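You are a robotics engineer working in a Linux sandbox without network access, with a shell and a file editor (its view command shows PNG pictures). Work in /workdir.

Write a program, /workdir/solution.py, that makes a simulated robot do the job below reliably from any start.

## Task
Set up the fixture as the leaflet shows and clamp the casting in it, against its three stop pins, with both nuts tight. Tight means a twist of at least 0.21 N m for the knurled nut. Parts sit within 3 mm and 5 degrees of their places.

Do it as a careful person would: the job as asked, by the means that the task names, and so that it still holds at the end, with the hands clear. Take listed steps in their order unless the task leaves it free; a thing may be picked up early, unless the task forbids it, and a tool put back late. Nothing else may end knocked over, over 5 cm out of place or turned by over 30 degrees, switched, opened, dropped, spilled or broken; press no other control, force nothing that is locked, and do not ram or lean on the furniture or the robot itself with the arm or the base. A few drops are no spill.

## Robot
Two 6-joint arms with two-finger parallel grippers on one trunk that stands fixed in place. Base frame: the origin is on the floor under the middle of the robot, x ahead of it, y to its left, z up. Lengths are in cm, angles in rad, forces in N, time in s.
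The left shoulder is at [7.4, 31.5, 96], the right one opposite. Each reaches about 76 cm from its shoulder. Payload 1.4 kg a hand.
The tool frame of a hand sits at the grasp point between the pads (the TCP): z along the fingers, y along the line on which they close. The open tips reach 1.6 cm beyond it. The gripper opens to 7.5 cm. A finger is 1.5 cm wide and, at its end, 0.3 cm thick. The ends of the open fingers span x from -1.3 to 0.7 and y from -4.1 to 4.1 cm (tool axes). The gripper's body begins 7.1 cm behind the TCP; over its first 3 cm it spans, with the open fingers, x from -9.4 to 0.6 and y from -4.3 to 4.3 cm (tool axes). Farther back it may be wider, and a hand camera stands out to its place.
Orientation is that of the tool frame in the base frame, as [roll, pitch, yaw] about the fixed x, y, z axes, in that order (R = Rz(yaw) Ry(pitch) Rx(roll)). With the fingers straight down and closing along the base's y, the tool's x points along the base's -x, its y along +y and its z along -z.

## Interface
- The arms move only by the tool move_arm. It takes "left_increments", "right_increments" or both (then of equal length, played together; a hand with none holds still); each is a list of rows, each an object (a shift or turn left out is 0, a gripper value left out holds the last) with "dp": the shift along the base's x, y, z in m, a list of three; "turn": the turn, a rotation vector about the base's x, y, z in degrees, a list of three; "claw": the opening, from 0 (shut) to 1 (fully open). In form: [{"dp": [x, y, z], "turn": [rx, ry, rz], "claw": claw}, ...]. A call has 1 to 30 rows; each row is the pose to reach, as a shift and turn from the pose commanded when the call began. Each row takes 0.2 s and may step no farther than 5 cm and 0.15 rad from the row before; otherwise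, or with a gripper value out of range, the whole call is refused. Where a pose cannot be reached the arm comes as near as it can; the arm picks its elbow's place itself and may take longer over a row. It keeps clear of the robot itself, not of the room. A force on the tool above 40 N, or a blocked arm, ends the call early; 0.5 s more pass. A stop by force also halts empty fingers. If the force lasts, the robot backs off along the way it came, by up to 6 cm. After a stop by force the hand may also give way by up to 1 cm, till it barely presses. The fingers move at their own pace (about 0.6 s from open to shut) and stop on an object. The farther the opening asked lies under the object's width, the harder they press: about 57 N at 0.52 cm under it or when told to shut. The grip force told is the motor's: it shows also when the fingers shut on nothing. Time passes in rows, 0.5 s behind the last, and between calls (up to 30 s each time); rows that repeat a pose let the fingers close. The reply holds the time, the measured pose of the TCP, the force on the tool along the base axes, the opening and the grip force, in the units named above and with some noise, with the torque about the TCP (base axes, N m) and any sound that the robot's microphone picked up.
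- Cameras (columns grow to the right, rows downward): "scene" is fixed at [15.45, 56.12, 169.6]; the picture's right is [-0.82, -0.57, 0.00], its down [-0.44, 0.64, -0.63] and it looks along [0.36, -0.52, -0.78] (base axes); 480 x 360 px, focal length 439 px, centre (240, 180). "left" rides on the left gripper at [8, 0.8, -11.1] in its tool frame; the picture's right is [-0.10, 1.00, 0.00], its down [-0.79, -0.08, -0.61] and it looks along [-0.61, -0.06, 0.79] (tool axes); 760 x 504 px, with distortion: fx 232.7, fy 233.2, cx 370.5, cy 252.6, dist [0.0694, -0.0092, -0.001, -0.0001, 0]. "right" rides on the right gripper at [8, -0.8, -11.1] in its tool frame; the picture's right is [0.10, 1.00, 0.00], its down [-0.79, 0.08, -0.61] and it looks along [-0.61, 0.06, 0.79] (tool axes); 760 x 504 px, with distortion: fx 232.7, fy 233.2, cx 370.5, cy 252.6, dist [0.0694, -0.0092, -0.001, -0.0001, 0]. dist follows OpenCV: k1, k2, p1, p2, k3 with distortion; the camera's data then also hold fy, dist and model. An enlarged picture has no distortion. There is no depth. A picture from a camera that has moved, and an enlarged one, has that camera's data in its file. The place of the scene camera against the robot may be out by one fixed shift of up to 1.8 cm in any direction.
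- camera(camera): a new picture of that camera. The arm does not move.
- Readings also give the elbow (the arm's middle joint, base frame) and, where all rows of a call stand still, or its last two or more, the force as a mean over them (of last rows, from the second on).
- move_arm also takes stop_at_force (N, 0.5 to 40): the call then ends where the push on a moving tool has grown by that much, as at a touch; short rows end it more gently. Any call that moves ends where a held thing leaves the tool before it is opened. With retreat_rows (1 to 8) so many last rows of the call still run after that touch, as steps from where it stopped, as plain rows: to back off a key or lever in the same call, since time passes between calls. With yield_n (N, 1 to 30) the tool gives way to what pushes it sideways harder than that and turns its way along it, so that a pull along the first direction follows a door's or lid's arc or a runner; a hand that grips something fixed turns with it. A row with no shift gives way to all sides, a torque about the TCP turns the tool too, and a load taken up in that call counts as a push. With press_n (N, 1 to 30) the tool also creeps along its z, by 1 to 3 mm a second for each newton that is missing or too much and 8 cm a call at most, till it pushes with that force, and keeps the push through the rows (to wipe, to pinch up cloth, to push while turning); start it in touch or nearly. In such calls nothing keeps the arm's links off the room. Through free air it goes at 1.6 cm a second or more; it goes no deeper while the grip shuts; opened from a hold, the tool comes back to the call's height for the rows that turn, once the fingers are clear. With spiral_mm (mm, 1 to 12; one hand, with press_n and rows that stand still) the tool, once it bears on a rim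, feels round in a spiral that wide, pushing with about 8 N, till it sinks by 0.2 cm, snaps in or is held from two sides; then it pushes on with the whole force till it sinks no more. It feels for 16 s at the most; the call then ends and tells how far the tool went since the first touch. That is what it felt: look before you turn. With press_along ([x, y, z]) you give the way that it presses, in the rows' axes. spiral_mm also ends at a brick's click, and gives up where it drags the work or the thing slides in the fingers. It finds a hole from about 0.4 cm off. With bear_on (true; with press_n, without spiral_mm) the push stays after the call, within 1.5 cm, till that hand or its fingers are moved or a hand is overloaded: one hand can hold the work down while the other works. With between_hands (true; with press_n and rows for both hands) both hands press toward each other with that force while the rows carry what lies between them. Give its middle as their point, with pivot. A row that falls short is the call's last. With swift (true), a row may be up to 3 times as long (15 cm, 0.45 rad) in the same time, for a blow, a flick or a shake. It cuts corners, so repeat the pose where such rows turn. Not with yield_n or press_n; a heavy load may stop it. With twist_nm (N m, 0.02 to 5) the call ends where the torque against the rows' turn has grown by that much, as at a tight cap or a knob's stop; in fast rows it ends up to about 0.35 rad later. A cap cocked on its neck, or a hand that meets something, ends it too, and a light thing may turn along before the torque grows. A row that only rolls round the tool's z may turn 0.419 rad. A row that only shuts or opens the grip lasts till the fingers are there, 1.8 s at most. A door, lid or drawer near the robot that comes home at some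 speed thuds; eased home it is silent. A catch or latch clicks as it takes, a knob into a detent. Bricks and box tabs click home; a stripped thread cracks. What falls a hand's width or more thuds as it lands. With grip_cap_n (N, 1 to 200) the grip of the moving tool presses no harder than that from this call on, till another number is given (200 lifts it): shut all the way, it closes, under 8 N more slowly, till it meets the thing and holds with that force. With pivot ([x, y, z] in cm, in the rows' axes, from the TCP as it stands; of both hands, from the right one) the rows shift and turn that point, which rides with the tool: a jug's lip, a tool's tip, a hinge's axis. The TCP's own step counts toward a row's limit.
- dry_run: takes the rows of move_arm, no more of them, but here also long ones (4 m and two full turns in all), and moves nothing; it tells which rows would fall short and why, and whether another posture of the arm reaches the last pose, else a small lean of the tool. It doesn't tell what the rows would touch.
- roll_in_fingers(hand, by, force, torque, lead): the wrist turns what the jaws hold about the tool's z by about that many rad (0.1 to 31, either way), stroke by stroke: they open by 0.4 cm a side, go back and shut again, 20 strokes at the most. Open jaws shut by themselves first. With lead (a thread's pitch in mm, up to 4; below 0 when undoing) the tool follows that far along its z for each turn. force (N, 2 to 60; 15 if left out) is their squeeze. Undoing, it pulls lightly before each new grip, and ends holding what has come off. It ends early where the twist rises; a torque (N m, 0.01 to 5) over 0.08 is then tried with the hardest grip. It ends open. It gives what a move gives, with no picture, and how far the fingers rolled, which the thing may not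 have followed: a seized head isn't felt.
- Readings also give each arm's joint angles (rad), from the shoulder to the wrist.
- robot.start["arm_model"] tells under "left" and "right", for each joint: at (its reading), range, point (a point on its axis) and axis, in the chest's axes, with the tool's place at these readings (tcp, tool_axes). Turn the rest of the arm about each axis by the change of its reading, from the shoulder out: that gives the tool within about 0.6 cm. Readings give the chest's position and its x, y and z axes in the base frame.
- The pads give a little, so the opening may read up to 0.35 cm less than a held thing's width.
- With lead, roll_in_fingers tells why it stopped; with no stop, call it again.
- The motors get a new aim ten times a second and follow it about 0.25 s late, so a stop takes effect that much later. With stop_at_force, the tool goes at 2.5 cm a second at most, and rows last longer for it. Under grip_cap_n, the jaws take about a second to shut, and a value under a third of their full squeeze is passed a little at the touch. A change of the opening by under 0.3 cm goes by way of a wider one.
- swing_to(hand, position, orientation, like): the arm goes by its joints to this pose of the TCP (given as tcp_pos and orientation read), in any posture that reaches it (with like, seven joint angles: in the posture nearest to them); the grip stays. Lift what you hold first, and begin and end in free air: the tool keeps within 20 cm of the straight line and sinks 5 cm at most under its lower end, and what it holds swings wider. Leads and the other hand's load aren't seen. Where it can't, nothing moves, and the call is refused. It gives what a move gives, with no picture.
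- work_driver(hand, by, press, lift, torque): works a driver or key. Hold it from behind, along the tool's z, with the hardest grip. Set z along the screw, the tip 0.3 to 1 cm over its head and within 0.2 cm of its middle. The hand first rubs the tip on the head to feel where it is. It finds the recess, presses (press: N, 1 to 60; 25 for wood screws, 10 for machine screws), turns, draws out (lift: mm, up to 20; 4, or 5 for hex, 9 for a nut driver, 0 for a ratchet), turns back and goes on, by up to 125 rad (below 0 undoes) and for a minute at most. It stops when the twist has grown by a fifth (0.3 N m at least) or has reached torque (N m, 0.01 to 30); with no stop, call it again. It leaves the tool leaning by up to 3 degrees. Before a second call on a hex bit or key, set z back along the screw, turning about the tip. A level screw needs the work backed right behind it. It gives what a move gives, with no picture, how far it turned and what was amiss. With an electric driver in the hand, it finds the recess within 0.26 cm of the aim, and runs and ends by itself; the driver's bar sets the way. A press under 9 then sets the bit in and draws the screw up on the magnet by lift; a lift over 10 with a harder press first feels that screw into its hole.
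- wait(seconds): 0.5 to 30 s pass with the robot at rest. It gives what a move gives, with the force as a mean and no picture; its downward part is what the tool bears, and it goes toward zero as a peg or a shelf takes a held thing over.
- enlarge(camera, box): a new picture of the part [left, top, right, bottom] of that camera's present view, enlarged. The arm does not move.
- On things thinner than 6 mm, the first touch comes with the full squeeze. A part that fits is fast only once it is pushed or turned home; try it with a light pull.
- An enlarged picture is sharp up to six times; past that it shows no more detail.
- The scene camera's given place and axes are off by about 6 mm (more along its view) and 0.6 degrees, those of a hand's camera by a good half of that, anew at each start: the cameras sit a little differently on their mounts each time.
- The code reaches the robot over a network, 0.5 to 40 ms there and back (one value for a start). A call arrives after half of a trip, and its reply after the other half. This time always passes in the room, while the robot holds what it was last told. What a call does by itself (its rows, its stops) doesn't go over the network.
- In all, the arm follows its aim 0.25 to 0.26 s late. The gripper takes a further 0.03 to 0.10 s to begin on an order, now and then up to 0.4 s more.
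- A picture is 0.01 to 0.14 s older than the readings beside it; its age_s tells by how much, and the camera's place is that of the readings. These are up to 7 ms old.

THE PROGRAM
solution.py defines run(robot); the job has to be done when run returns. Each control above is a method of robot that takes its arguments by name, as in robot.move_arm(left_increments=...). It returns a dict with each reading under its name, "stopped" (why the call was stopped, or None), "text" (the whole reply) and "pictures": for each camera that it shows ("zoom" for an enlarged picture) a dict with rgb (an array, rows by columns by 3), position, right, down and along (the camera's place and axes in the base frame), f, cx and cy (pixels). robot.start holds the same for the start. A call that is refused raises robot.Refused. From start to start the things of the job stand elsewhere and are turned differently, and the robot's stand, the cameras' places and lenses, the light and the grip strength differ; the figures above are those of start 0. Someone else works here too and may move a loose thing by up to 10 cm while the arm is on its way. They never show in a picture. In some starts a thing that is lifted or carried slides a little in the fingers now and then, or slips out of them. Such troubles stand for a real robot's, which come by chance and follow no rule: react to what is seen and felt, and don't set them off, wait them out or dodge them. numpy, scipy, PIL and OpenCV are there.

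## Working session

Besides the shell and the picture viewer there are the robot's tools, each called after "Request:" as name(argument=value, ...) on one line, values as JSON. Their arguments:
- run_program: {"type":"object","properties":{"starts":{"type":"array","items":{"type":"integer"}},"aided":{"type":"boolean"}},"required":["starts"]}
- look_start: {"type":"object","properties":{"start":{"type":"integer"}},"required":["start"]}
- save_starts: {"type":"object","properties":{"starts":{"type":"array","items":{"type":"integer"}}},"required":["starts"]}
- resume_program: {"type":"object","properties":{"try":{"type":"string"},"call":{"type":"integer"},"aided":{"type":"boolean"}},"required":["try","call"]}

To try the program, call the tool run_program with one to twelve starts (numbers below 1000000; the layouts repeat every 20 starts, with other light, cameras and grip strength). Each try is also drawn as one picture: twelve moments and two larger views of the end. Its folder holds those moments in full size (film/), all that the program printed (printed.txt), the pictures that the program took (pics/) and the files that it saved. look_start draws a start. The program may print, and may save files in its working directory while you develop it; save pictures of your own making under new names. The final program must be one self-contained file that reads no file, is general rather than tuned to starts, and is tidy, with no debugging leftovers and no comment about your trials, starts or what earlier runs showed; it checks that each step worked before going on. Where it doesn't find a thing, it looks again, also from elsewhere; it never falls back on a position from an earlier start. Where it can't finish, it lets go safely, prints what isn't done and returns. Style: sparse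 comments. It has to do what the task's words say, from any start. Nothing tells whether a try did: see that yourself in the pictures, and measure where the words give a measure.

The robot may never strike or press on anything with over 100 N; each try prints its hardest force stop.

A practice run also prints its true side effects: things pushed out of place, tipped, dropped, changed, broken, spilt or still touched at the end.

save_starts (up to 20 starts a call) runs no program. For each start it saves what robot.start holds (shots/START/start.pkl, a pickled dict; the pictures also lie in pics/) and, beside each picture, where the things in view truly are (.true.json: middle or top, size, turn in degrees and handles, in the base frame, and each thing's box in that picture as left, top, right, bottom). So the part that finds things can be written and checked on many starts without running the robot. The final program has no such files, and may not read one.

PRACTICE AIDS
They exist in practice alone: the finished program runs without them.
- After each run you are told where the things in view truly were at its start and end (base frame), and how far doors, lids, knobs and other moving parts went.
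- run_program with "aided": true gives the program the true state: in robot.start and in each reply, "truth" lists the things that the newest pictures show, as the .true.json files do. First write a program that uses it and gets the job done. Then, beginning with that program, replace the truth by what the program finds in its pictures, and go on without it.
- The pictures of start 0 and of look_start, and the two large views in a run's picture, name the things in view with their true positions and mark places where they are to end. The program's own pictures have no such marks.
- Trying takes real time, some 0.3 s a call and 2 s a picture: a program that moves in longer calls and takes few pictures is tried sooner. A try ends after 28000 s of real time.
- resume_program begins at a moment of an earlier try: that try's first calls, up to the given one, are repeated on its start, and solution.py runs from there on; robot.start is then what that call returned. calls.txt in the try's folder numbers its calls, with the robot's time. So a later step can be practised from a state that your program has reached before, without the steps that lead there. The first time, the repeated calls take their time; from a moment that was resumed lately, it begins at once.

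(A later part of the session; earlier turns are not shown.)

```bash
cd /workdir; cat src/f_sight.py
```

```text
# ---------------------------------------------------------------- what is where

WORKPLACE = vec(48, 0, 76)
VIEWPOINTS = [(42, 27, 96), (44, 14, 94), (40, 38, 94), (49, 22, 93), (35, 20, 96)]
LOOKOUT = (28, 27, 100)


def distinct(found, view, least):
    """The best finds that do not overlap."""
    things = []
    for merit, thing in sorted(found, key=lambda entry: -entry[0]):
        if merit > least and not any(thing.overlaps(other, view) for other in things):
            things.append(thing)
    return things


class Cell:
    """The two arms and all that is known about the bench."""

    def __init__(self, robot):
        self.robot = robot
        self.left, self.right = (Arm(robot, side, Pose(-WORKPLACE)) for side in ('left', 'right'))
        self.left.other, self.right.other = self.right, self.left
        self.studs = [Body(STUD, Pose((x, y, 0))) for x, y in STUDS]
        self.bolts = [Body(BOLT, Pose((x, y, 0))) for x, y in BOLTS]
        self.loose, self.placed, self.blocks = [], [], [PLATE]
        self.scene, self.scene_pose = Camera(robot, 'scene'), None

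    def bodies(self, *but):
        return [body for body in self.studs + self.bolts + self.placed + self.loose if not any(body is b for b in but)]

    def screens(self, arm, *but):
        """All that can hide something from a hand's camera."""
        if arm.held:
            arm.held.pose = arm.pose * arm.in_hand
        hand = arm.hand()
        hand.solids = hand.solids[:6]
        return [hand] + self.bodies(*but) + [held for held in [arm.held] if held and held not in but]

    def calibrate(self, arm, view):
        """Finds from the fingers' outlines how the camera sits on the hand."""
        points, tangents = finger_edges(arm.width)
        shifts = np.mgrid[-1:1:0.06, -1:1:0.06, -1.8:1.81:0.15].reshape(3, -1).T
        scores = agreement(view, edge_field(view.tone, 2.5), points, tangents, -shifts @ arm.mount.R.T, arm.mount)

        def model(values, _):
            return points, tangents, arm.mount * Pose(values[:3], rot(values[3:])), None

        fit = fit_edges(view, model, [0.3, 0.3, 0.6] + [0.004] * 3, reaches(7), np.r_[shifts[scores.argmax()], 0, 0, 0])
        if fit.support > 0.6:
            arm.mount = model(fit.values, None)[2]
        view.pose = arm.pose * arm.mount
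        return fit.support > 0.6

    def register(self, arm, view, search=False):
        """Corrects the arm's and the view's pose by what the view shows of the plate."""
        camera, screens = arm.pose * arm.mount, self.screens(arm)
        root = np.linalg.cholesky(arm.doubt(camera)[1])
        near = np.clip(view.on_plane(view.size / 2, 0)[0], -12, 12)
        spacing = float(np.clip(6 / view.scale(near), 0.15, 0.4))

        def model(values, frozen):
            pose = camera.moved(*np.split(root @ values, 2))
            if not frozen:
                points, tangents = PLATE.edges(pose.p, spacing, screens, 0.15)
                curves = [(points[points[:, 2] == 0], tangents[points[:, 2] == 0])]
                for post in self.studs + [thing for thing in self.placed if thing.kind in (PIN, POST)]:
                    points, tangents = post.edges(pose.p, spacing, [s for s in screens if s is not post], 0.1)
                    curves.append((post.pose(points[points[:, 2] > 0.1]), tangents[points[:, 2] > 0.1]))
                frozen = joined(curves)
            return *frozen, pose, frozen

        start = np.zeros(6)
        blur = norm(np.c_[np.eye(3), np.cross(np.eye(3), near - camera.p).T] @ root)
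        if search or blur > 0.35:
            view.pose = camera
            rings, pixels = spot_rings(view, spot_plate(view, vec(0, 0, 0), 6, range(-9, 10, 3))[1] if search else Pose())
            if len(rings) > 2:
                start, blur = least_squares(
                    lambda v: np.r_[(view.project(rings, camera.moved(*np.split(root @ v, 2))) - pixels).ravel()
                                    / (0.1 * view.scale(near)), 0.3 * v], start, loss='soft_l1').x, 0.12
        fit = fit_edges(view, model, np.ones(6), reaches((0.15 + 2 * blur) * view.scale(near)), start, painted=True)
        good = fit.support > 0.55 and fit.count > 40
        if good:
            arm.correct(camera, root @ fit.values, root @ fit.spread @ root.T)
        view.pose = arm.pose * arm.mount
        return good

    def locate(self, arm, view):
        """Registers a view, allowing for more error if need be."""
        for slack in (0, 0.6, 1.5):
            arm.unsettle(slack)
            if self.register(arm, view):
                return True
        return False

    def take_viewpoint(self, arm, place, tilt=15):
        """Takes the open hand to a place, which is given for the left arm in the robot's frame."""
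        point = arm.base(vec(1, arm.sign, 1) * place)
        if norm(arm.pose(PINCH) - point) > 2.5:
            arm.travel(pinching(point, arm.facing(point), tilt), min(point[2] - 3, 17), OPENING)

    def park(self, arm):
        self.take_viewpoint(arm, LOOKOUT, 25)

    def locate_from_afar(self, arm):
        return self.locate(arm, arm.look(vec(0, 0, 0), 20))

    def view_plate(self, arm, search=False):
        """Looks down on the plate."""
        point = vec(0, 0, 16)
        arm.travel(pinching(point, arm.facing(point) / 2, 25), 15)
        view = arm.look(vec(-2, 0, 0), 26)
        return view if self.register(arm, view, search) or self.register(arm, view, True) else None

    def find_plate(self, arm):
        calibrated, guess = False, arm.base
        for place in VIEWPOINTS:
            arm.base = guess
            self.take_viewpoint(arm, place)
            calibrated = calibrated or self.calibrate(arm, arm.look(arm.pose(0.5 * Z), 6.5))
            score, plate = spot_plate(arm.look(), vec(0, 0, 0), 12, range(-180, 180, 5))
            arm.base = plate.inverse() * arm.base
            if score > 0.25 and calibrated and self.view_plate(arm, search=True):
                return
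        raise Trouble(f'the {arm.side} hand does not find the plate')

    def find_scene_camera(self):
        """Finds from the plate where the scene camera truly stands."""
        self.scene_pose = self.left.base * self.scene.first_pose
        view = self.scene.view(self.scene_pose, vec(0, 0, 0), 24)
        plate = Body(PLATE.solids, Pose(spot_plate(view, vec(0, 0, 0), 5, [0])[1].p))
        fit = fit_body(view, plate, plate.pose.p, view.pose.R * vec(0.4, 0.4, 2), 0.012 * np.eye(3), [], 0.6)
        if fit.support > 0.35:
            self.scene_pose = fit.pose.inverse() * self.scene_pose

    @property
    def walls(self):
        """The plate and the tray as far as they can hide something that lies beside them."""
        return [Body(block.solids, block.pose.moved(-0.3 * Z)) for block in self.blocks]

    def fit_thing(self, arm, view, thing, shift, lift, lean, *but):
        """Fits a resting thing. A lying one is also tried to either side, as its gleam can pass for its edge."""
        if thing.pose.lean > 10:
            lean = max(lean, 0.1)
        screens = self.screens(arm, thing, *but) + (thing.cover or self.walls)

        def fitted(pose, reach):
            turns = pose.R * vec(lean, lean, 1e-4 if thing.kind.round else 0.08)
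            return fit_body(view, Body(thing.solids, pose), pose(Z * thing.kind.grip), np.diag([shift, shift, lift]),
                            turns, screens, reach)

        fits = [fitted(thing.pose, 0.25)]
        if thing.pose.lean > 50 and 0.42 < fits[0].support < 0.78:
            side = unit(np.cross(thing.pose.R[:, 2], view.pose.p - thing.middle))
            fits += [fitted(fits[0].pose.moved(offset * side), 0.15) for offset in (-0.3, 0.3)]
        best = max(fits, key=lambda fit: fit.support)
        if not thing.kind.shows_in(view, best.pose):
            best.support = 0.0
        return best

    def candidates(self, arm, view, kind, poses, half, step, lift, apart=1.0, others=(), known=()):
        """Fits a kind at its likeliest poses in a view, but not on known bodies. Gives merits and things."""
        field, found, tried = edge_field(view.tone, 1.0), [], []
        for pose in likely_poses(view, kind.solids, poses, half, step * max(1, kind.size / 4) ** 0.5, others):
            thing = Thing(kind, pose)
            middle = thing.middle
            beyond = middle[None] + 3 * unit(middle - view.pose.p)
            if (any(norm(middle - point) < apart and axis @ pose.R[:, 2] > 0.96 for point, axis in tried)
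                    or not kind.shows_in(view, pose) or any(body.hides(beyond, view.pose.p, 0.45)[0] for body in known)):
                continue
            tried.append((middle, pose.R[:, 2]))
            fit = self.fit_thing(arm, view, thing, max(lift, 0.3), lift, 0.01 + 0.1 * (lift - 0.1))
            thing.pose = fit.pose
            points, tangents = thing.edges(view.pose.p, 0.15, others)
            if fit.support and len(points):
                shown = 1 - share_hidden(thing.pose(kind.head), view.pose.p, self.walls)
                likeness = agreement(view, field, fit.pose(points), tangents @ fit.pose.R.T, np.zeros((1, 3)), even=0.9)
                slant = np.sin(2 * np.radians(fit.pose.lean)) ** 2
                found.append((fit.support * min(1, 0.3 + 1.5 * shown) + likeness[0] - 0.25 * slant, thing))
            if len(tried) > 7:
                break
        return found

    def survey(self, arm):
        """Notes the things on an arm's side of the plate that stand as they are supplied."""
        self.take_viewpoint(arm, VIEWPOINTS[0])
        self.locate_from_afar(arm)
        middle, found = vec(-2, 30 * arm.sign, 0), []
        view = arm.look(middle - vec(2.5, 0, 1), 22.5)
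        step = float(np.clip(2 / view.scale(middle), 0.08, 0.2))
        for kind in SUPPLY[arm.side]:
            for rest in kind.rests:
                poses = [Pose(middle + rest * Z, yawed(turn)) for turn in kind.turns]
                found += self.candidates(arm, view, kind, poses, 17, step, 0.1, others=[box_under(rest - 0.1)])
        things = distinct(found, view, 0.95)
        things = [thing for kind in SUPPLY[arm.side] for thing in [t for t in things if t.kind is kind][:kind.count]]
        self.loose += sorted(things, key=lambda thing: (round(thing.pose.p[0] / 4), abs(thing.pose.p[1])))
        pegs = np.array([thing.pose.p for thing in things if thing.kind.name in HOLES])
        if len(pegs):
            (x0, y0, _), (x1, y1, _) = pegs.min(0) - TRAY_RIM, pegs.max(0) + TRAY_RIM
            self.blocks.append(Body([Prism(rectangle(x0, x1, y0, y1), BENCH, 0)], Pose()))

    def find_again(self, arm, thing, within):
        """Measures a loose thing from close by. Tells whether it is still there."""
        kind = thing.kind
        view = arm.look(thing.middle, kind.frame + within + 1.8)
        poses = [thing.pose]
        if within > 0.5:
            poses = likely_poses(view, kind.solids, poses, within, 0.08, thing.cover)[:3]
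        fits = [self.fit_thing(arm, view, Thing(kind, pose), 0.5, 0.4, 0.025, thing) for pose in poses]
        best = max(fits, key=lambda fit: fit.support, default=None)
        if best is None or best.support < 0.42:
            return False
        thing.pose = best.pose
        return True

    def fit_held(self, arm, view, search=False):
        """Measures how the held thing sits in the fingers. A search also finds it after a slide."""
        thing, tool = arm.held, arm.pose
        thing.pose = tool * arm.in_hand
        screens, pinch = self.screens(arm, thing), tool(PINCH)
        sag = 0.06 if thing.kind.weight else 0.015

        def fitted(pose, loose):
            return fit_body(view, Body(thing.solids, pose), pinch, tool.R * vec(0.1 * loose, 0.07, 0.1 * loose),
                            tool.R * vec(sag, 0.03 * loose, sag), screens, 0.1 + 0.08 * loose)

        ray = unit(pinch - view.pose.p)
        best = max((fitted(thing.pose.moved(depth * ray), 1) for depth in ((0, -0.35, 0.35) if search else (0,))),
                   key=lambda fit: fit.support)
        if search and best.support < 0.85 or best.support < 0.45:
            field = edge_field(view.tone, max(0.05 * view.scale(pinch), 0.7))
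            shifts = np.mgrid[-1.2:1.21:0.08, 0:1, -1.2:1.21:0.08].reshape(3, -1).T @ tool.R.T
            guesses = []
            for turn in np.radians(range(-24, 25, 6)):
                pose = thing.pose.turned_about(pinch, tool.R[:, 1] * turn)
                points, tangents = Body(thing.solids, pose).edges(view.pose.p, thing.kind.size / 25, screens[:1])
                scores = agreement(view, field, pose(points), tangents @ pose.R.T, shifts)
                guesses.append((scores.max(), pose.moved(shifts[scores.argmax()])))
            for _, pose in sorted(guesses, key=lambda guess: -guess[0])[:2]:
                fit = fitted(pose, 3)
                fit.support -= 0.06 + 0.4 * norm(thing.pose.to(fit.pose)[3:])
                best = max(best, fit, key=lambda fit: fit.support)
        if best.support > 0.45:
            thing.pose, arm.in_hand = best.pose, tool.inverse() * best.pose
        return best.support > 0.45
```

```bash
cd /workdir; cat src/g_hands.py src/i_job.py
```

```text
# ---------------------------------------------------------------- picking and placing

CARRY = 13.0
FINE = np.r_[0.055, 0.055, 0.12, np.radians([1.3, 1.3, 1.3])]
ROUGH = np.r_[0.1, 0.1, 0.07, np.radians([1.2, 1.2, 1.5])]
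SEARCH = [(0, 0), (0, 0), (0, 0), (0.17, 0), (-0.17, 0), (0, 0.17), (0, -0.17), (0, 0), (0.3, 0), (-0.3, 0)]


class Stance:
    """How the hand stands at a thing: the fingers' heading and tilt, and how wide they open."""

    def __init__(self, heading, tilt, opening, merit):
        self.heading, self.tilt, self.opening, self.merit = heading, tilt, opening, merit


class Handler(Cell):
    def obstacles(self, point, *but):
        """Points on what stands round a point, and on the rims of the plate and the tray if it lies below them."""
        rims = [trace(block.solids[0].outline, 0, 0.5)[0] for block in self.blocks if point[2] < -0.3]
        wires = [body.wires() for body in self.bodies(*but) if norm(body.pose.p - point) < 24]
        return np.vstack(rims + wires + [point - 50 * Z])

    def stance(self, arm, thing, pose, headings, tilt, obstacles):
        """The stance at a thing's pose that leaves the most reach, room and sight."""
        kind, options = thing.kind, []
        point = pose(Z * kind.grip)
        angles = arm.easy_posture(point)
        for heading in headings:
            tool = pinching(point, heading, tilt)
            low, miss = arm.solve(tool, angles)
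            if miss < 0.05:
                high, miss = arm.solve(tool.moved(4 * Z), low)
                low[2] = min(low[2], high[2])
            merit = -5 * miss - 0.003 * abs(wrap(heading - arm.facing(point))) - 2 * max(0, 0.85 - low[2])
            if miss > 0.2:
                options.append(Stance(heading, tilt, kind.width + 1.2, merit - 1))
                continue
            eye = (tool.moved(1.5 * Z) * arm.mount).p
            near = pose(np.c_[circle(0, 0, 0.6, 6), np.zeros(6)])
            merit -= 0.5 * max([body.hides(near, eye, 0).mean() for body in self.bodies(thing)
                                if body.distance(pose.p) > 0.6], default=0)
            room = {spare: min(arm.hand(tool, min(kind.width + spare, OPENING)).distance(obstacles).min(), 0.8)
                    for spare in (0, 1.2, 2.0)}
            spare = 2.0 if room[2.0] > 0.6 else 1.2
            options.append(Stance(heading, tilt, min(kind.width + spare, OPENING), merit + min(room[0], room[spare])))
        return max(options, key=lambda stance: stance.merit)

    def plan(self, arm, thing, seat, flip=0):
        """The stances at a thing and at its seat. They share their tilt."""
        ends, plans = [], []
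        for pose in (thing.pose, seat):
            headings = arm.facing(pose.p) + np.arange(-45, 46, 15) if thing.kind.round else [wrap(pose.yaw + flip)]
            ends.append((pose, headings, self.obstacles(pose.p, thing)))
        for tilt in range(8, 45, 3):
            plans.append([self.stance(arm, thing, pose, headings, tilt, obstacles) for pose, headings, obstacles in ends])
            if min(stance.merit for stance in plans[-1]) > 0.68:
                break
        return max(plans, key=lambda plan: min(stance.merit for stance in plan) - 0.003 * plan[0].tilt)

    def hidden(self, arm, thing, tool):
        """How much of a thing would be screened from the camera, with the tool at a pose."""
        return share_hidden(thing.pose(thing.kind.head), (tool * arm.mount).p, self.bodies(thing) + self.walls)

    def take(self, arm, thing, tool, opening, hold, press=0.0):
        """Takes up a loose thing with the tool at a pose, which follows the thing as it is seen better."""
        kind, first = thing.kind, thing.pose
        top = thing.heights.max() - tool(PINCH)[2]

        def grasp(lift):
            turned = tool.turned_about(first(hold.point), Z * first.to(thing.pose)[5])
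            return turned.moved(thing.pose(hold.point) - first(hold.point) + lift * Z)

        self.park(arm.other)
        lifts = [top + lift for lift, most in ((2.5, 0.4), (5, 0.4), (7.5, 0.4), (10, 0.6))
                 if self.hidden(arm, thing, grasp(top + lift)) < most]
        arm.travel(grasp(min(lifts, default=top + 2.5)), CARRY, opening)
        if not lifts:
            self.locate_from_afar(arm)
        elif not self.find_again(arm, thing, 1.8):
            return False
        over = grasp(top + 0.7)
        arm.drive(arm.line(over) + arm.line(grasp(0.6), 0.8, arm.solve(over)[0]))
        if self.hidden(arm, thing, arm.pose) < 0.4 and not self.find_again(arm, thing, 0.4):
            return False
        arm.settle(grasp(0), PINCH, ROUGH)
        if press:
            arm.go(grasp(0), push=(PINCH, -press * Z))
        in_hand = arm.pose.inverse() * thing.pose
        if abs(arm.grip(0) - hold.width + 0.15) > 0.5:
            arm.grip(opening)
            return False
        in_hand = in_hand.turned_about(in_hand(hold.point), kind.straightening(in_hand.R, hold.lengthwise))
        in_hand = in_hand.moved(-Y * in_hand(hold.point)[1])
        self.loose.remove(thing)
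        arm.held, arm.in_hand, arm.clasp, arm.load = thing, in_hand, arm.width, kind.weight
        arm.go(arm.pose.moved(2.5 * Z), 0.7, touching=True)
        return True

    def pick(self, arm, thing, stance):
        tool = pinching(thing.pose(Z * thing.kind.grip), stance.heading, stance.tilt)
        return self.take(arm, thing, tool, stance.opening, thing.kind.holds[0])

    def carrying(self, arm, seat, stance):
        """The tool's pose that has the held thing at a seat."""
        if not arm.held.kind.round:
            return seat * arm.in_hand.inverse()
        axes = attitude(stance.heading, stance.tilt)
        axes = rot(turn_onto(axes @ arm.in_hand.R[:, 2], Z)) @ axes
        return Pose(seat.p - axes @ arm.in_hand.p, axes)

    def watch(self, arm, margin=3.5, search=False):
        """Measures the plate and the held thing in one picture."""
        thing = arm.held
        thing.pose = arm.pose * arm.in_hand
        view = arm.look(thing.middle - 0.5 * Z, thing.kind.frame + margin)
        seen = self.locate(arm, view)
        return self.fit_held(arm, view, search) and seen

    def bring(self, arm, seat, stance, lift):
        """Carries the held thing to a height over a seat, and checks how it sits in the fingers."""
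        for higher in (0, 2, 4):
            arm.travel(self.carrying(arm, seat.moved((lift + higher) * Z), stance), CARRY)
            if self.watch(arm, 9, search=True):
                return
        raise Trouble(f'the {arm.held.kind.name} is not seen in the fingers')

    def line_up(self, arm, pose, stance):
        """Brings the held thing to a pose, by eye."""
        for _ in range(4):
            seen = self.watch(arm)
            goal, tip = self.carrying(arm, pose, stance), arm.in_hand(Z * arm.held.kind.low)
            near = norm(arm.miss(goal, tip)[:3]) < 0.3
            arm.settle(goal, tip, FINE)
            if seen and near:
                return

    def lift_of(self, arm, seat):
        return (arm.pose * arm.in_hand).p[2] - seat.p[2]

    def sink(self, arm, seat, stance, entry):
        """Presses the held thing toward its seat for as long as it goes. Gives the height that is left."""
        lift = self.lift_of(arm, seat)
        for _ in range(4):
            if lift < 0.2:
                break
            push = arm.in_hand(Z * arm.held.kind.low), -1.5 * Z
            arm.go(self.carrying(arm, seat.moved((0.1 if lift < entry - 0.5 else lift - 0.15) * Z), stance), 0.6, push=push)
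            if self.lift_of(arm, seat) > max(lift - 0.4, 0.2):
                arm.wiggle(push, 0.7)
            before, lift = lift, self.lift_of(arm, seat)
            if lift > before - 0.15:
                break
        return lift

    def enter(self, arm, seat, stance, entry):
        """Gets the held thing into its hole or onto its stud, which it meets at the entry's height over the seat."""
        self.bring(arm, seat, stance, entry + 2.2)
        bias = np.zeros(3)
        for offset in SEARCH:
            aim = seat.moved(bias + yawed(stance.heading) @ vec(*offset, 0))
            arm.go(self.carrying(arm, aim.moved((entry + 0.45) * Z), stance), 0.6, touching=True)
            self.line_up(arm, aim.moved((entry + 0.3) * Z), stance)
            arm.go(self.carrying(arm, aim.moved((entry - 0.2) * Z), stance), 0.3, touching=True)
            self.sink(arm, aim, stance, entry)
            arm.relax()
            seen, lift = self.watch(arm), self.lift_of(arm, seat)
            if lift < min(entry - 0.45, 0.8):
                return
            if seen and lift > entry - 0.45:
                # It stands on the rim, so its height is known, and with that its distance from the camera.
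                ray = unit((arm.pose * arm.in_hand)(Z * arm.held.kind.low) - (arm.pose * arm.mount).p)
                bias = ray / min(ray[2], -0.5) * np.clip(lift - entry + 0.05, -0.15, 0.15)
        raise Trouble(f'the {arm.held.kind.name} does not go into its place')

    def let_go(self, arm, opening):
        thing, arm.load = arm.held, 0.0
        arm.relax()
        thing.pose, arm.held = arm.pose * arm.in_hand, None
        arm.grip(opening)
        arm.go(arm.pose.moved(max(thing.heights.max() - arm.pose(PINCH)[2] + 1, 2.5) * Z), 0.8)
        return thing

    def inspect(self, arm, thing, lifts):
        """Measures a placed thing, which may stand higher than thought. Gives its pose if it is seen."""
        seat = thing.pose
        view = arm.look(thing.middle, thing.kind.frame + 5)
        self.locate(arm, view)
        fits = [self.fit_thing(arm, view, Thing(thing.kind, seat.moved(lift * Z)), 0.1, 0.25, 0.02, thing)
                for lift in lifts]
        best = max(fits, key=lambda fit: fit.support - 0.1 * abs(fit.pose.p[2] - seat.p[2]))
        return best.pose if best.support > 0.5 else None

    def release(self, arm, seat, stance, tolerance):
        """Lets go of the held thing and makes sure, from other sides if need be, that it is in its seat."""
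        thing, seen = self.let_go(arm, stance.opening), None
        thing.pose = seat
        self.placed.append(thing)
        for turn in (0, -20, 20):
            if turn:
                point = vec(*seat.p[:2], 9)
                arm.travel(pinching(point, arm.facing(point) + turn, stance.tilt), 9)
            seen = self.inspect(arm, thing, (0, 0.5, 1.0)) or seen
            if seen and (np.abs(seat.to(seen)) < tolerance).all():
                return
        self.placed.remove(thing)
        if seen:
            self.loose.insert(0, Thing(thing.kind, seen))
        raise Trouble(f'the {thing.kind.name} does not sit in its place')
# ---------------------------------------------------------------- the job

CASTING_SEAT = Pose(BOSS + vec(0.085, -0.08, PAD.high))
STRAP_HEIGHT = PAD.high + CASTING.solids[0].high
WASHER_HEIGHT = STRAP_HEIGHT + STRAP.high
NUT_HEIGHT = WASHER_HEIGHT + WASHER.high
PITCH = 0.125
TIGHTENING, PROOF = 0.55, 0.35  # N m
SEATED = np.r_[0.3, 0.3, 0.26, np.radians([3.5, 3.5, 3.5])]
BUTTED = np.r_[0.17, 0.17, 0.26, np.radians([2, 2, 1.5])]


class Job(Retriever):
    def prepare(self):
        self.loose, self.blocks = [], [PLATE]
        for arm in (self.right, self.left):
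            self.park(arm.other)
            self.find_plate(arm)
            self.survey(arm)
        self.park(self.left)
        self.find_scene_camera()

    def set_part(self, kind, seat, entry):
        stance = self.fetch(self.left, kind, seat)
        self.enter(self.left, seat, stance, entry)
        self.release(self.left, seat, stance, SEATED)

    def set_casting(self):
        """Lowers the casting clear of the pins, then slides it against them."""
        arm, clear = self.right, CASTING_SEAT.moved(vec(-0.65, 0.7, 0))
        stance = self.fetch(arm, CASTING, clear)
        self.bring(arm, clear, stance, 7.0)
        grip = arm.in_hand(Z * CASTING.grip)
        for lift in (3.3, 0.6):
            arm.go(self.carrying(arm, clear.moved(lift * Z), stance), 0.7)
            self.watch(arm, 9, search=True)
            arm.settle(self.carrying(arm, clear.moved(lift * Z), stance), grip, 2 * ROUGH)
        arm.go(self.carrying(arm, clear, stance), 0.4, touching=True)
        arm.load = 0.0
        for number, push in enumerate((4, 8, 10, 12)):
            force = vec(push, -push, -1, 0, 0, -5 - 2.5 * push)
            arm.go(self.carrying(arm, CASTING_SEAT, stance), 0.3, push=(grip, force))
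            self.watch(arm, 9)
            if number and (np.abs(CASTING_SEAT.to(arm.held.pose)) < 0.7 * BUTTED).all():
                break
        self.release(arm, CASTING_SEAT, stance, BUTTED)

    def set_strap(self, x, y):
        """The right hand lays the strap on the plate, where the left one can take it the right way round."""
        flip = 0 if x > 0 else 180
        seat, stage = Pose((x, y, STRAP_HEIGHT), yawed(flip)), Pose(STAGE, yawed(110 if flip else -50))
        for _ in range(5):
            strap = self.next_of(self.right, STRAP)
            first, last = self.plan(self.left, strap, seat, flip)
            if strap.pose.lean > 12 or strap.pose.p[1] < -15 or first.merit < -0.1:
                stance = self.fetch(self.right, STRAP, stage)
                self.loose.insert(0, self.put_down(self.right, STAGE, self.carrying(self.right, stage, stance).R))
            elif self.pick(self.left, strap, first):
                self.enter(self.left, seat, last, STUD_RIM - STRAP_HEIGHT)
                self.release(self.left, seat, last, SEATED)
                return
            else:
                self.review(self.left, strap)
        raise Trouble('no strap can be handed over')

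    def plan_strokes(self, arm, nut, stud):
        """The tilt at which the hand swings widest about a stud, and the headings at the swing's ends."""
        low, high = (stud + Z * (height + NUT.grip) for height in (NUT_HEIGHT, STUD_TOP))
        obstacles, facing, plans = self.obstacles(stud, nut), arm.facing(stud), []
        for tilt in range(11, 45, 3):
            ends = []
            for way in (1, -1):
                angles, end = arm.easy_posture(high), facing
                for heading in facing + way * np.arange(10, 71, 5):
                    angles, miss = arm.solve(pinching(high, heading, tilt), angles)
                    if miss > 0.05 or arm.hand(pinching(low, heading, tilt), NUT.width + 1.6).distance(obstacles).min() < 0.5:
                        break
                    end = heading
                ends.append(end)
            plans.append((ends[0] - ends[1] - 0.1 * tilt, tilt, *ends))
        return max(plans)[1:]

    def turn_nut(self, arm, nut, degrees, step, **options):
        """Turns the hand clockwise about the nut, following the thread. Gives how far it went."""
        start = arm.pose
        arm.follow([start.turned_about(nut.pose.p, -np.radians(angle) * Z).moved(-angle / 360 * PITCH * Z)
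                    for angle in np.linspace(0, degrees, 2 + int(degrees / step))[1:]], touching=True, **options)
        turned = np.degrees(arm.pose.to(start)[5])
        nut.pose = nut.pose.moved(-min(turned / 360 * PITCH, nut.pose.p[2] - NUT_HEIGHT) * Z)
        return turned

    def start_nut(self, arm, stud):
        """Stands a nut on the first thread of a stud."""
        seat = Pose(stud + THREAD_START * Z)
        self.enter(arm, seat, self.fetch(arm, NUT, seat), STUD_RIM - THREAD_START)
        nut, arm.held = arm.held, None
        nut.pose = seat
        self.placed.append(nut)
        return nut

    def swing_back(self, arm, nut, heading, tilt):
        """Opens the fingers and swings them round the nut to a heading."""
        now = bearing(-arm.pose.R[:, 0])
        arm.follow([pinching(nut.pose(NUT.grip * Z), angle, tilt)
                    for angle in np.linspace(now, heading, 2 + int(abs(heading - now) / 8))],
                   opening=NUT.width + 1.6, grip_cap_n=200)

    def grip_nut(self, arm, nut, heading, tilt):
        self.swing_back(arm, nut, heading, tilt)
        arm.settle(pinching(nut.pose(NUT.grip * Z), heading, tilt), PINCH, 2 * ROUGH)
        if arm.grip(0) < NUT.width - 0.9:
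            self.placed.remove(nut)
            raise Lost('the knurled nut is not on its stud')

    def measure_nut(self, arm, nut, tilt):
        """Finds how high the nut stands over its washer. If it is not seen, it has to be felt."""
        facing = arm.facing(nut.pose.p)
        for turn in (-20, 5, 25):
            self.swing_back(arm, nut, facing + turn, tilt)
            seen = self.inspect(arm, nut, (0, -0.3, 0.3))
            if seen:
                nut.pose = Pose((*nut.pose.p[:2], seen.p[2]))
                break
        else:
            self.grip_nut(arm, nut, facing, tilt)
        return nut.pose.p[2] - NUT_HEIGHT

    def run_down(self, arm, nut, tilt, first, last):
        """Spins the nut down in a light grip, in which it slips once it is home."""
        travel, before = (first - last) / 360 * PITCH, np.inf
        for _ in range(12):
            gap = self.measure_nut(arm, nut, tilt)
            if gap < 0.05 or before - 0.03 < gap < 0.15:
                return
            before = gap
            for _ in range(min(int(gap / travel) + 1, 5)):
                self.swing_back(arm, nut, first, tilt)
                self.turn_nut(arm, nut, first - last, 8, opening=0, grip_cap_n=14, twist_nm=0.3, push=(PINCH, -Z))
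        raise Trouble('the knurled nut does not run down its stud')

    def tighten(self, arm, nut, tilt):
        """Turns the nut in a hard grip till it resists, and then tries whether it holds."""
        heading, twist = arm.facing(nut.pose.p) + 25, TIGHTENING
        for _ in range(16):
            self.grip_nut(arm, nut, heading, tilt)
            turned = self.turn_nut(arm, nut, 45, 1.7, twist_nm=twist)
            if turned < 5 and twist == PROOF:
                return
            twist = PROOF if arm.reading['stopped'] and twist == TIGHTENING else TIGHTENING
        raise Trouble('the knurled nut does not get tight')

    def set_nut(self, x, y):
        arm, stud = self.left, vec(x, y, 0)
        nut = next((thing for thing in self.placed if thing.kind is NUT and thing.pose.p[0] == x), None)
        if nut:
            arm.travel(pinching(nut.pose(4 * Z), arm.facing(stud), 40), CARRY, NUT.width + 1.6)
        else:
            nut = self.start_nut(arm, stud)
        tilt, first, last = self.plan_strokes(arm, nut, stud)
        self.run_down(arm, nut, tilt, first, last)
        self.tighten(arm, nut, tilt)
        if self.measure_nut(arm, nut, tilt) > 0.25:
            raise Trouble('the knurled nut is tight above its washer')
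        arm.grip(NUT.width + 1.6)
        arm.go(arm.pose.moved(3 * Z), 0.8)

    def steps(self):
        """The leaflet's steps in their order: what each does, and its arguments."""
        steps = [('finding the plate and the parts', self.prepare)]
        for kind in (PAD, PIN, POST):
            steps += [(f'{kind.name} {number}', self.set_part, kind, Pose((x, y, 0)), SPIGOT)
                      for number, (x, y) in enumerate(HOLES[kind.name], 1)]
        steps.append(('casting', self.set_casting))
        studs = list(zip(('far', 'near'), STUDS))
        steps += [(f'{side} strap', self.set_strap, *stud) for side, stud in studs]
        steps += [(f'{side} washer', self.set_part, WASHER, Pose((*stud, WASHER_HEIGHT)), STUD_RIM - WASHER_HEIGHT)
                  for side, stud in studs]
        return steps + [(f'{side} knurled nut', self.set_nut, *stud) for side, stud in studs]

    def withdraw(self):
        for _ in range(3):
            try:
                self.free_hands()
                return
            except (Trouble, self.robot.Refused) as trouble:
                print(f'While freeing the hands: {trouble}.')

    def persist(self, name, step, *arguments):
        """Tries a step till it has worked. A slip counts for less than other trouble."""
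        patience, self.memory = 6, None
        while patience > 0:
            try:
                if self.scene_pose and not self.memory:
                    self.memorise()
                step(*arguments)
                return True
            except (Trouble, self.robot.Refused) as trouble:
                print(f'{name}: {trouble}.')
                patience -= 1 if isinstance(trouble, Lost) else 2
                self.withdraw()
        return False


def run(robot):
    job = Job(robot)
    steps = job.steps()
    while steps and job.persist(*steps[0]):
        steps.pop(0)
    job.withdraw()
    if steps:
        print('Not done: ' + ', '.join(step[0] for step in steps) + '.')
    else:
        print('The casting is clamped against its stop pins, and both nuts are tight.')
```

```bash
cd /workdir; cat src/h_strays.py
```

```text
# ---------------------------------------------------------------- parts that have gone astray

AREAS = [(-6, 26), (12, 26), (-3, 0), (2, 45)]
STAGE = vec(-9.0, -6.0, 0)  # a free spot of the plate that both hands reach
SHELVES = [(-8, 26, BENCH), (-8, 22, BENCH), (-8, 30, BENCH), (-8, 34, BENCH), (-8, 18, BENCH), (-8, 38, BENCH),
           (-10.5, 24, BENCH), (-10.5, 36, BENCH), (-7, 8.5, 0)]
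TILTS = range(55, -36, -15)
ELBOW_ROOM = 54.0


def square(middle, half_x, half_y, step):
    """A level grid of points."""
    return middle + np.stack(np.meshgrid(np.arange(-half_x, half_x, step), np.arange(-half_y, half_y, step), [0]), -1)[:, :, 0]


class Grasp:
    """A way to take a thing: the tool's pose and opening, the hold, and how the thing will sit in the hand."""

    def __init__(self, merit, room, tool, opening, hold, in_hand):
        self.merit, self.room, self.tool, self.opening, self.hold, self.in_hand = merit, room, tool, opening, hold, in_hand


class Finder(Handler):
    """Finds parts that were dropped or moved."""

    def __init__(self, robot):
        super().__init__(robot)
        self.misses, self.memory = [], None

    def missed(self, point, axes=None):
        """How often taking something near a point has failed, with about these axes of the tool if they are given."""
        return sum(norm(spot - point) < 2.5 and (axes is None or norm(rotvec(tried @ axes.T)) < 0.4)
                   for spot, tried in self.misses)

    def ground(self, points, kind):
        """The height at which a part of a kind comes to lie at points."""
        heights = np.full(points.shape[:-1], BENCH)
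        for body in self.blocks + self.bodies():
            slab, (x, y, _) = body.solids[0], np.moveaxis(body.pose.inverse()(points), -1, 0)
            if isinstance(slab, Prism) and body.pose.lean < 10:
                heights = np.maximum(heights, np.where(slab.region.distance(x, y) < 0, body.pose.p[2] + slab.high, BENCH))
            elif body in self.studs and kind is NUT:
                heights[np.hypot(x, y) < 1.2] = THREAD_START
        return heights

    def strain(self, thing):
        """How unlikely a pose is, for sinking into what lies under it or floating above it."""
        in_hole = thing.pose.lean < 10 and abs(thing.pose.p[2]) < 0.5
        skin = thing.pose(thing.kind.head if in_hole else thing.kind.skin)
        gap = min(body.distance(skin).min() for body in self.blocks + self.placed + self.studs + [BENCH_TOP])
        return max(0.6 * (-gap - 0.35), 0.12 * (gap - 0.4), 0)

    def sightings(self, arm, view, kind, spot, half, step, tips, apart):
        """What looks like a part of a kind round a spot, on any of the faces that it may lie on."""
        levels = np.unique(self.ground(square(spot, half, half, 0.5), kind).round(1))
        known = [thing for thing in self.loose + self.placed if thing.kind is kind or thing.kind.round] + self.bolts
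        found = []
        for level in levels:
            found += self.candidates(arm, view, kind, kind.ways_to_lie(vec(*spot[:2], level), tips),
                                     half, step, 0.6, apart, known=known)
        return [(merit - self.strain(thing) - 0.05 * self.missed(thing.middle), thing) for merit, thing in found]

    def close_view(self, arm, spot, turn, half_width):
        """A spot from close by, with the hand turned from the way it faces. With no turn, from the scene camera."""
        if turn is None:
            self.park(arm)
            return self.scene.view(self.scene_pose, spot, half_width)
        point = np.clip(spot + 8 * Z, (-20, -44, 9), (10, 44, 20))
        tools = [pinching(point, arm.facing(point) + turn, tilt) for tilt in (10, 20, 30, 40)]
        arm.travel(next((tool for tool in tools if arm.solve(tool, arm.easy_posture(point))[1] < 0.1), tools[-1]),
                   CARRY, OPENING)
        self.locate_from_afar(arm)
        return arm.look(spot, half_width)

    def examine(self, home, kind, spot):
        """Looks at a spot from one side after another, and notes the part that lies there if there is one."""
        arm = home if home.sign * spot[1] > -12 else home.other
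        self.park(arm.other)
        tips = kind.tumbles + ((72, 108) if kind.name in HOLES else ())
        half, found = max(3.4, kind.size / 2), []
        for turn, enough, hopeless in ((0, 1.3, -1), (None, 1.25, 0.75), (35, 1.15, 0.85), (-35, 1.05, 1.05)):
            view = self.close_view(arm, spot, turn, kind.frame + half + 2.6)
            found += self.sightings(arm, view, kind, spot, half, 0.14, tips, 0.3)
            merit, thing = max(found, key=lambda entry: entry[0], default=(0, None))
            if merit > enough:
                self.loose.insert(0, thing)
            if not hopeless < merit <= enough:
                return merit > enough

    def overview(self):
        """Views of the whole bench by all three cameras, with the arms drawn back."""
        for arm in (self.left, self.right):
            self.park(arm)
        return [self.scene.view(self.scene_pose, vec(2, 0, BENCH), 60),
                *(arm.look(vec(-3, 20 * arm.sign, BENCH), 40) for arm in (self.left, self.right))]

    def memorise(self):
        self.memory = self.overview(), {thing: thing.pose for thing in self.loose}

    def novelties(self, kind):
        """The spots where the bench has changed since it was memorised, the clearest first."""
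        for arm in (self.left, self.right):
            self.park(arm)
            self.locate_from_afar(arm)
        views, poses = self.memory
        gone = [Thing(thing.kind, pose) for thing, pose in poses.items() if thing not in self.loose]
        points = square(vec(4, 0, 0), 22, 56, 0.25)
        points[..., 2] = self.ground(points, kind) + 0.6
        total = 0
        for before, after in zip(views, self.overview()):
            change, pixels = differences(before, after), after.project(points)
            for thing in gone:
                outline = cv2.convexHull(np.int32(after.project(thing.pose(thing.kind.head)).round()))
                cv2.polylines(cv2.fillConvexPoly(change, outline, 0), [outline], True, 0, 3)
            total += sample(change, pixels) * after.shows(pixels)
        total = cv2.GaussianBlur(total, (0, 0), 3)
        peaks = (total == cv2.dilate(total, np.ones((29, 29)))) & (total > 0.1)
        return list(points[peaks][np.argsort(-total[peaks])][:4]) + [thing.middle for thing in gone]

    def likely_spots(self, home, kind):
        """Where a missing part may lie: first where something has changed, then wherever it seems to show."""
        yield from self.novelties(kind)
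        for arm, number in [(home, 0), (home, 1), (home.other, 0), (home, 2), (home, 3), (home.other, 1)]:
            self.park(arm.other)
            self.take_viewpoint(arm, VIEWPOINTS[number])
            self.locate_from_afar(arm)
            found = []
            for x, y in AREAS:
                spot = vec(x, y * arm.sign, -1)
                view = arm.look(spot, 19)
                found += self.sightings(arm, view, kind, spot, 14, 0.19, kind.tumbles, 1.0)
            yield from (thing.middle for thing in distinct(found, view, 0.9)[:3])

    def hunt(self, home, kind):
        tried = []
        for spot in self.likely_spots(home, kind):
            if all(norm(spot - other) > 2.5 for other in tried):
                tried.append(spot)
                if self.examine(home, kind, spot):
                    return True
        return False


class Retriever(Finder):
    """Takes up parts however they lie, and stands them up within reach."""

    def __init__(self, robot):
        super().__init__(robot)
        self.given_up = set()

    def room(self, arm, tool, openings, obstacles):
        """How far the hand stays from other things at a pose, with any of these openings."""
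        room = 0.6
        for hand in (arm.hand(tool, opening) for opening in openings):
            corners = tool(np.vstack([solid.points for solid in hand.solids]))
            leeway = 0.45 - 0.05 * np.linalg.norm(corners - tool(PINCH), axis=1).clip(None, 12)
            ground = min((block.distance(corners) + leeway).min() for block in self.blocks + [BENCH_TOP])
            room = min(room, hand.distance(obstacles).min(), ground + 0.15, ELBOW_ROOM - np.abs(corners[:, 1]).max())
        return room

    def ease(self, arm, tool, posture, opening, obstacles):
        """How well the hand can take a pose: the room that it has, less what it misses the pose by."""
        miss = arm.solve(tool, posture)[1]
        return (self.room(arm, tool, [opening], obstacles) if miss < 0.3 else 0) - 5 * miss

    def holding(self, thing, hold, heading, tilt):
        """The tool's pose that has the fingertips well down beside a thing."""
        centre = thing.pose(hold.point)
        tool = pinching(centre, heading, tilt)
        lowest = tool([(x, 0, FINGER[0][0]) for x in FINGER[0][1:3]])[:, 2].min()
        return tool.moved((max(thing.heights.min() + 0.2, centre[2] - 0.7) - lowest) * Z)

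    def grasp(self, arm, thing, hold, tool, obstacles):
        """Rates taking a thing by a hold with the tool at a pose."""
        kind, in_hand = thing.kind, tool.inverse() * thing.pose
        skin, turn = in_hand(kind.skin), kind.straightening(in_hand.R, hold.lengthwise)
        in_hand = in_hand.turned_about(in_hand(hold.point), turn)
        options = []
        for spare in (2, 1):
            opening = min(hold.width + spare, OPENING)
            room = self.room(arm, tool, (hold.width, opening), obstacles)
            options.append((min(room, 0.2 + arm.hand(Pose(), opening).distance(skin).min()) + 0.1 * (spare - 2), opening))
        room, opening = max(options)
        merit = room - norm(turn) * (max(1, kind.size / 3) if hold.lengthwise else 1) - 0.1 * (hold is not kind.holds[0])
        if hold.width < kind.width and not hold.lengthwise:
            merit -= 0.15 + 2 * (arm.hand(Pose(), hold.width + 0.3).distance(in_hand(kind.head)).min() < 0.15)
        return Grasp(merit, room, tool, opening, hold, in_hand)

    def reaching(self, arm, thing, heading, tilt, posture):
        """The tilt at which the arm reaches a thing, raised by a little if that helps."""
        for tilt in range(tilt, tilt + 15, 4):
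            miss = arm.solve(self.holding(thing, thing.kind.holds[0], heading, tilt), posture)[1]
            if not 0.2 < miss < 4 or tilt < 0:
                break
        return tilt if miss < 0.2 else None

    def grasps(self, arm, thing):
        """The ways to take a thing as it lies, the best first."""
        kind, middle, options = thing.kind, thing.middle, []
        posture, obstacles = arm.easy_posture(middle), self.obstacles(vec(*middle[:2], BENCH), thing)
        lie = bearing(thing.pose.R[:, 2 if kind.round else 0])
        for heading, tilt in itertools.product(lie + np.arange(0, 360, 15), TILTS):
            axes = attitude(heading, tilt)
            holds = [hold for hold in kind.holds if norm(kind.straightening(axes.T @ thing.pose.R, hold.lengthwise)) < 0.55]
            if not holds or abs(wrap(heading - arm.facing(middle))) > 135:
                continue
            tilt = self.reaching(arm, thing, heading, tilt, posture)
            if tilt is None:
                continue
            cost = 0.2 * self.hidden(arm, thing, pinching(middle, heading, tilt)) + 0.15 * self.missed(middle, axes)
            # The fingers' broad side still covers a hold when they stand a little off it.
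            aside = yawed(heading)[:, 0] * (0.45 if tilt > 20 else -0.45)
            for shift, hold in itertools.product((0, 1), holds):
                grasp = self.grasp(arm, thing, hold, self.holding(thing, hold, heading, tilt).moved(shift * aside), obstacles)
                grasp.merit -= cost + 0.1 * shift
                options.append(grasp)
                if grasp.room > 0.55:
                    break
        return sorted(options, key=lambda grasp: -grasp.merit)

    def beds(self, arm, kind, spot):
        """For each direction in which a part may lie on a spot, how easily it is stood up from there."""
        posture, obstacles, beds = arm.easy_posture(spot), self.obstacles(spot), {}
        for heading in range(0, 360, 15):
            thing = Thing(kind, kind.lying(spot, yawed(heading) @ rot(Y * np.pi / 2)))
            tool = self.holding(thing, kind.holds[0], heading, TILTS[-1])
            beds[heading] = self.ease(arm, tool, posture, kind.width + 2, obstacles)
        return beds

    def free_spots(self, arm, kind):
        """Where an arm may put a part down, the roomiest spot first."""
        if kind not in SUPPLY[arm.side]:
            return [STAGE]

        def room(spot):
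            around = self.bodies() + (self.blocks if spot[2] < 0 else [])
            return min(min(body.distance(spot + 0.5 * Z) for body in around) - kind.size / 2, 4)

        spots = sorted((vec(x, y * arm.sign, z) for x, y, z in SHELVES if z < 0 or kind.round), key=room, reverse=True)
        return spots[:1] + [spot for spot in spots[1:] if room(spot) > 0.3]

    def laying(self, kind, in_hand, spot, axes):
        """The tool's pose that rests a held part on a spot, with about these axes."""
        axis = axes @ in_hand.R[:, 2]
        for goal in (Z, axis * vec(1, 1, 0)):
            if angle_between(axis, goal) < 14:
                axes = rot(turn_onto(axis, goal)) @ axes
        return kind.lying(spot, axes @ in_hand.R) * in_hand.inverse()

    def promise(self, kind, axes, beds):
        """How much is gained when a part is put down with these axes."""
        lean = angle_between(axes[:, 2], Z)
        if lean < kind.steady + 9:
            return 3 - lean / 90 - (0 if kind.round else abs(bearing(axes[:, 0])) / 90)
        if abs(lean - 90) < 9 and beds:
            nearest = round(bearing(axes[:, 2]) / 15) * 15
            return 1 + np.clip(min(beds[(nearest + side) % 360] for side in (-15, 0, 15)) + beds[nearest % 360], 0, 1.2)
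        return 0.0

    def best_move(self, arm, thing):
        """The grasp of a thing and the spot and tool's axes for putting it down that gain most."""
        kind, best = thing.kind, None
        grasps = [grasp for grasp in self.grasps(arm, thing) if grasp.merit > -1][:80]
        self.loose.remove(thing)
        for spot in self.free_spots(arm, kind) if grasps else ():
            posture, obstacles = arm.easy_posture(spot), self.obstacles(spot)
            beds = self.beds(arm, kind, spot) if kind.round else None
            moves = []
            for heading, tilt, lean in itertools.product(range(0, 360, 15), TILTS, (0, -40, 40) if kind is STRAP else (0,)):
                axes, swing = attitude(heading, tilt) @ rot(X * np.radians(lean)), abs(wrap(heading - arm.facing(spot)))
                cost = (swing + abs(tilt - 25) + abs(lean)) / 600
                moves += [(self.promise(kind, axes @ grasp.in_hand.R, beds) + 2.7 * min(grasp.merit, 0.45) + 0.2 * grasp.merit - cost,
                           grasp, axes) for grasp in grasps if swing < 125]
            for merit, grasp, axes in sorted(moves, key=lambda move: -move[0])[:400]:
                if best and merit <= best[0]:
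                    break
                if self.ease(arm, self.laying(kind, grasp.in_hand, spot, axes), posture, grasp.opening, obstacles) > 0.3:
                    best = merit, grasp, spot, axes
        self.loose.insert(0, thing)
        return best and best[1:]

    def put_down(self, arm, spot, axes):
        """Rests the held thing on a spot and lets go of it."""
        kind, opening = arm.held.kind, min(arm.width + 1.6, OPENING)
        arm.travel(self.laying(kind, arm.in_hand, spot + 3 * Z, axes), CARRY)
        self.locate_from_afar(arm)
        self.fit_held(arm, arm.look((arm.pose * arm.in_hand)(kind.holds[0].point), kind.frame + 3.5), search=True)
        arm.go(self.laying(kind, arm.in_hand, spot + 0.6 * Z, axes), 0.6)
        arm.settle(self.laying(kind, arm.in_hand, spot + 0.4 * Z, axes), PINCH, ROUGH * vec(3, 3, 2, 1, 1, 2))
        arm.go(self.laying(kind, arm.in_hand, spot, axes), 0.3, push=(PINCH, -0.8 * Z))
        return self.let_go(arm, opening)

    def rearrange(self, home, thing):
        """Moves a thing toward standing upright, and within reach of the arm that needs it."""
        for arm in (home, home.other):
            move = self.best_move(arm, thing)
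            if move:
                grasp, spot, axes = move
                if self.take(arm, thing, grasp.tool, grasp.opening, grasp.hold, press=1.0):
                    self.examine(home, thing.kind, self.put_down(arm, spot, axes).middle)
                else:
                    self.review(arm, thing)
                return
        self.loose.remove(thing)
        self.misses.append((thing.middle, DOWN))
        raise Trouble(f'the {thing.kind.name} lies where no hand can take it')

    def review(self, arm, thing):
        """Looks afresh at a thing that could not be taken."""
        self.loose.remove(thing)
        self.misses.append((thing.middle, arm.pose.R))
        self.examine(arm, thing.kind, thing.middle)

    def next_of(self, arm, kind):
        """The part of a kind to take next. One that is missing is looked for first, as it may lie in the way."""
        def spare():
            return next((thing for thing in self.loose if thing.kind is kind), None)

        count = sum(thing.kind is kind for thing in self.loose + self.placed)
        if count < kind.count and not (spare() and (kind, count) in self.given_up) and not self.hunt(arm, kind):
            self.given_up.add((kind, count))
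        if not spare():
            raise Trouble(f'no {kind.name} is found')
        return spare()

    def fetch(self, arm, kind, seat):
        """Takes up a part of a kind, from wherever it lies. Gives the stance for its seat."""
        for _ in range(10):
            thing = self.next_of(arm, kind)
            handy = thing.pose.lean < 12 and (kind.round or abs(thing.pose.yaw) < 45) and self.missed(thing.middle) % 3 < 2
            first, last = self.plan(arm, thing, seat) if handy else (None, None)
            if not handy or first.merit < -0.3:
                self.rearrange(arm, thing)
            elif self.pick(arm, thing, first):
                return last
            else:
                self.review(arm, thing)
        raise Trouble(f'no {kind.name} can be taken')

    def free_hands(self):
        """Puts down what the fingers still hold, and takes both hands out of the way."""
        for arm in (self.left, self.right):
            if arm.held and arm.width > 0.3:
                spot = self.free_spots(arm, arm.held.kind)[0]
                tilt = np.clip(angle_between(arm.pose.R[:, 2], -Z), 10, 45)
                self.put_down(arm, spot, attitude(arm.facing(spot), tilt))
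            arm.held, arm.load = None, 0.0
            if arm.opening == 0:
                arm.grip(min(arm.width + 1.6, OPENING), grip_cap_n=200)
            if arm.pose.p[2] < CARRY:
                arm.go(arm.pose.moved((CARRY - arm.pose.p[2]) * Z), touching=True)
        for arm in (self.left, self.right):
            self.park(arm)
```

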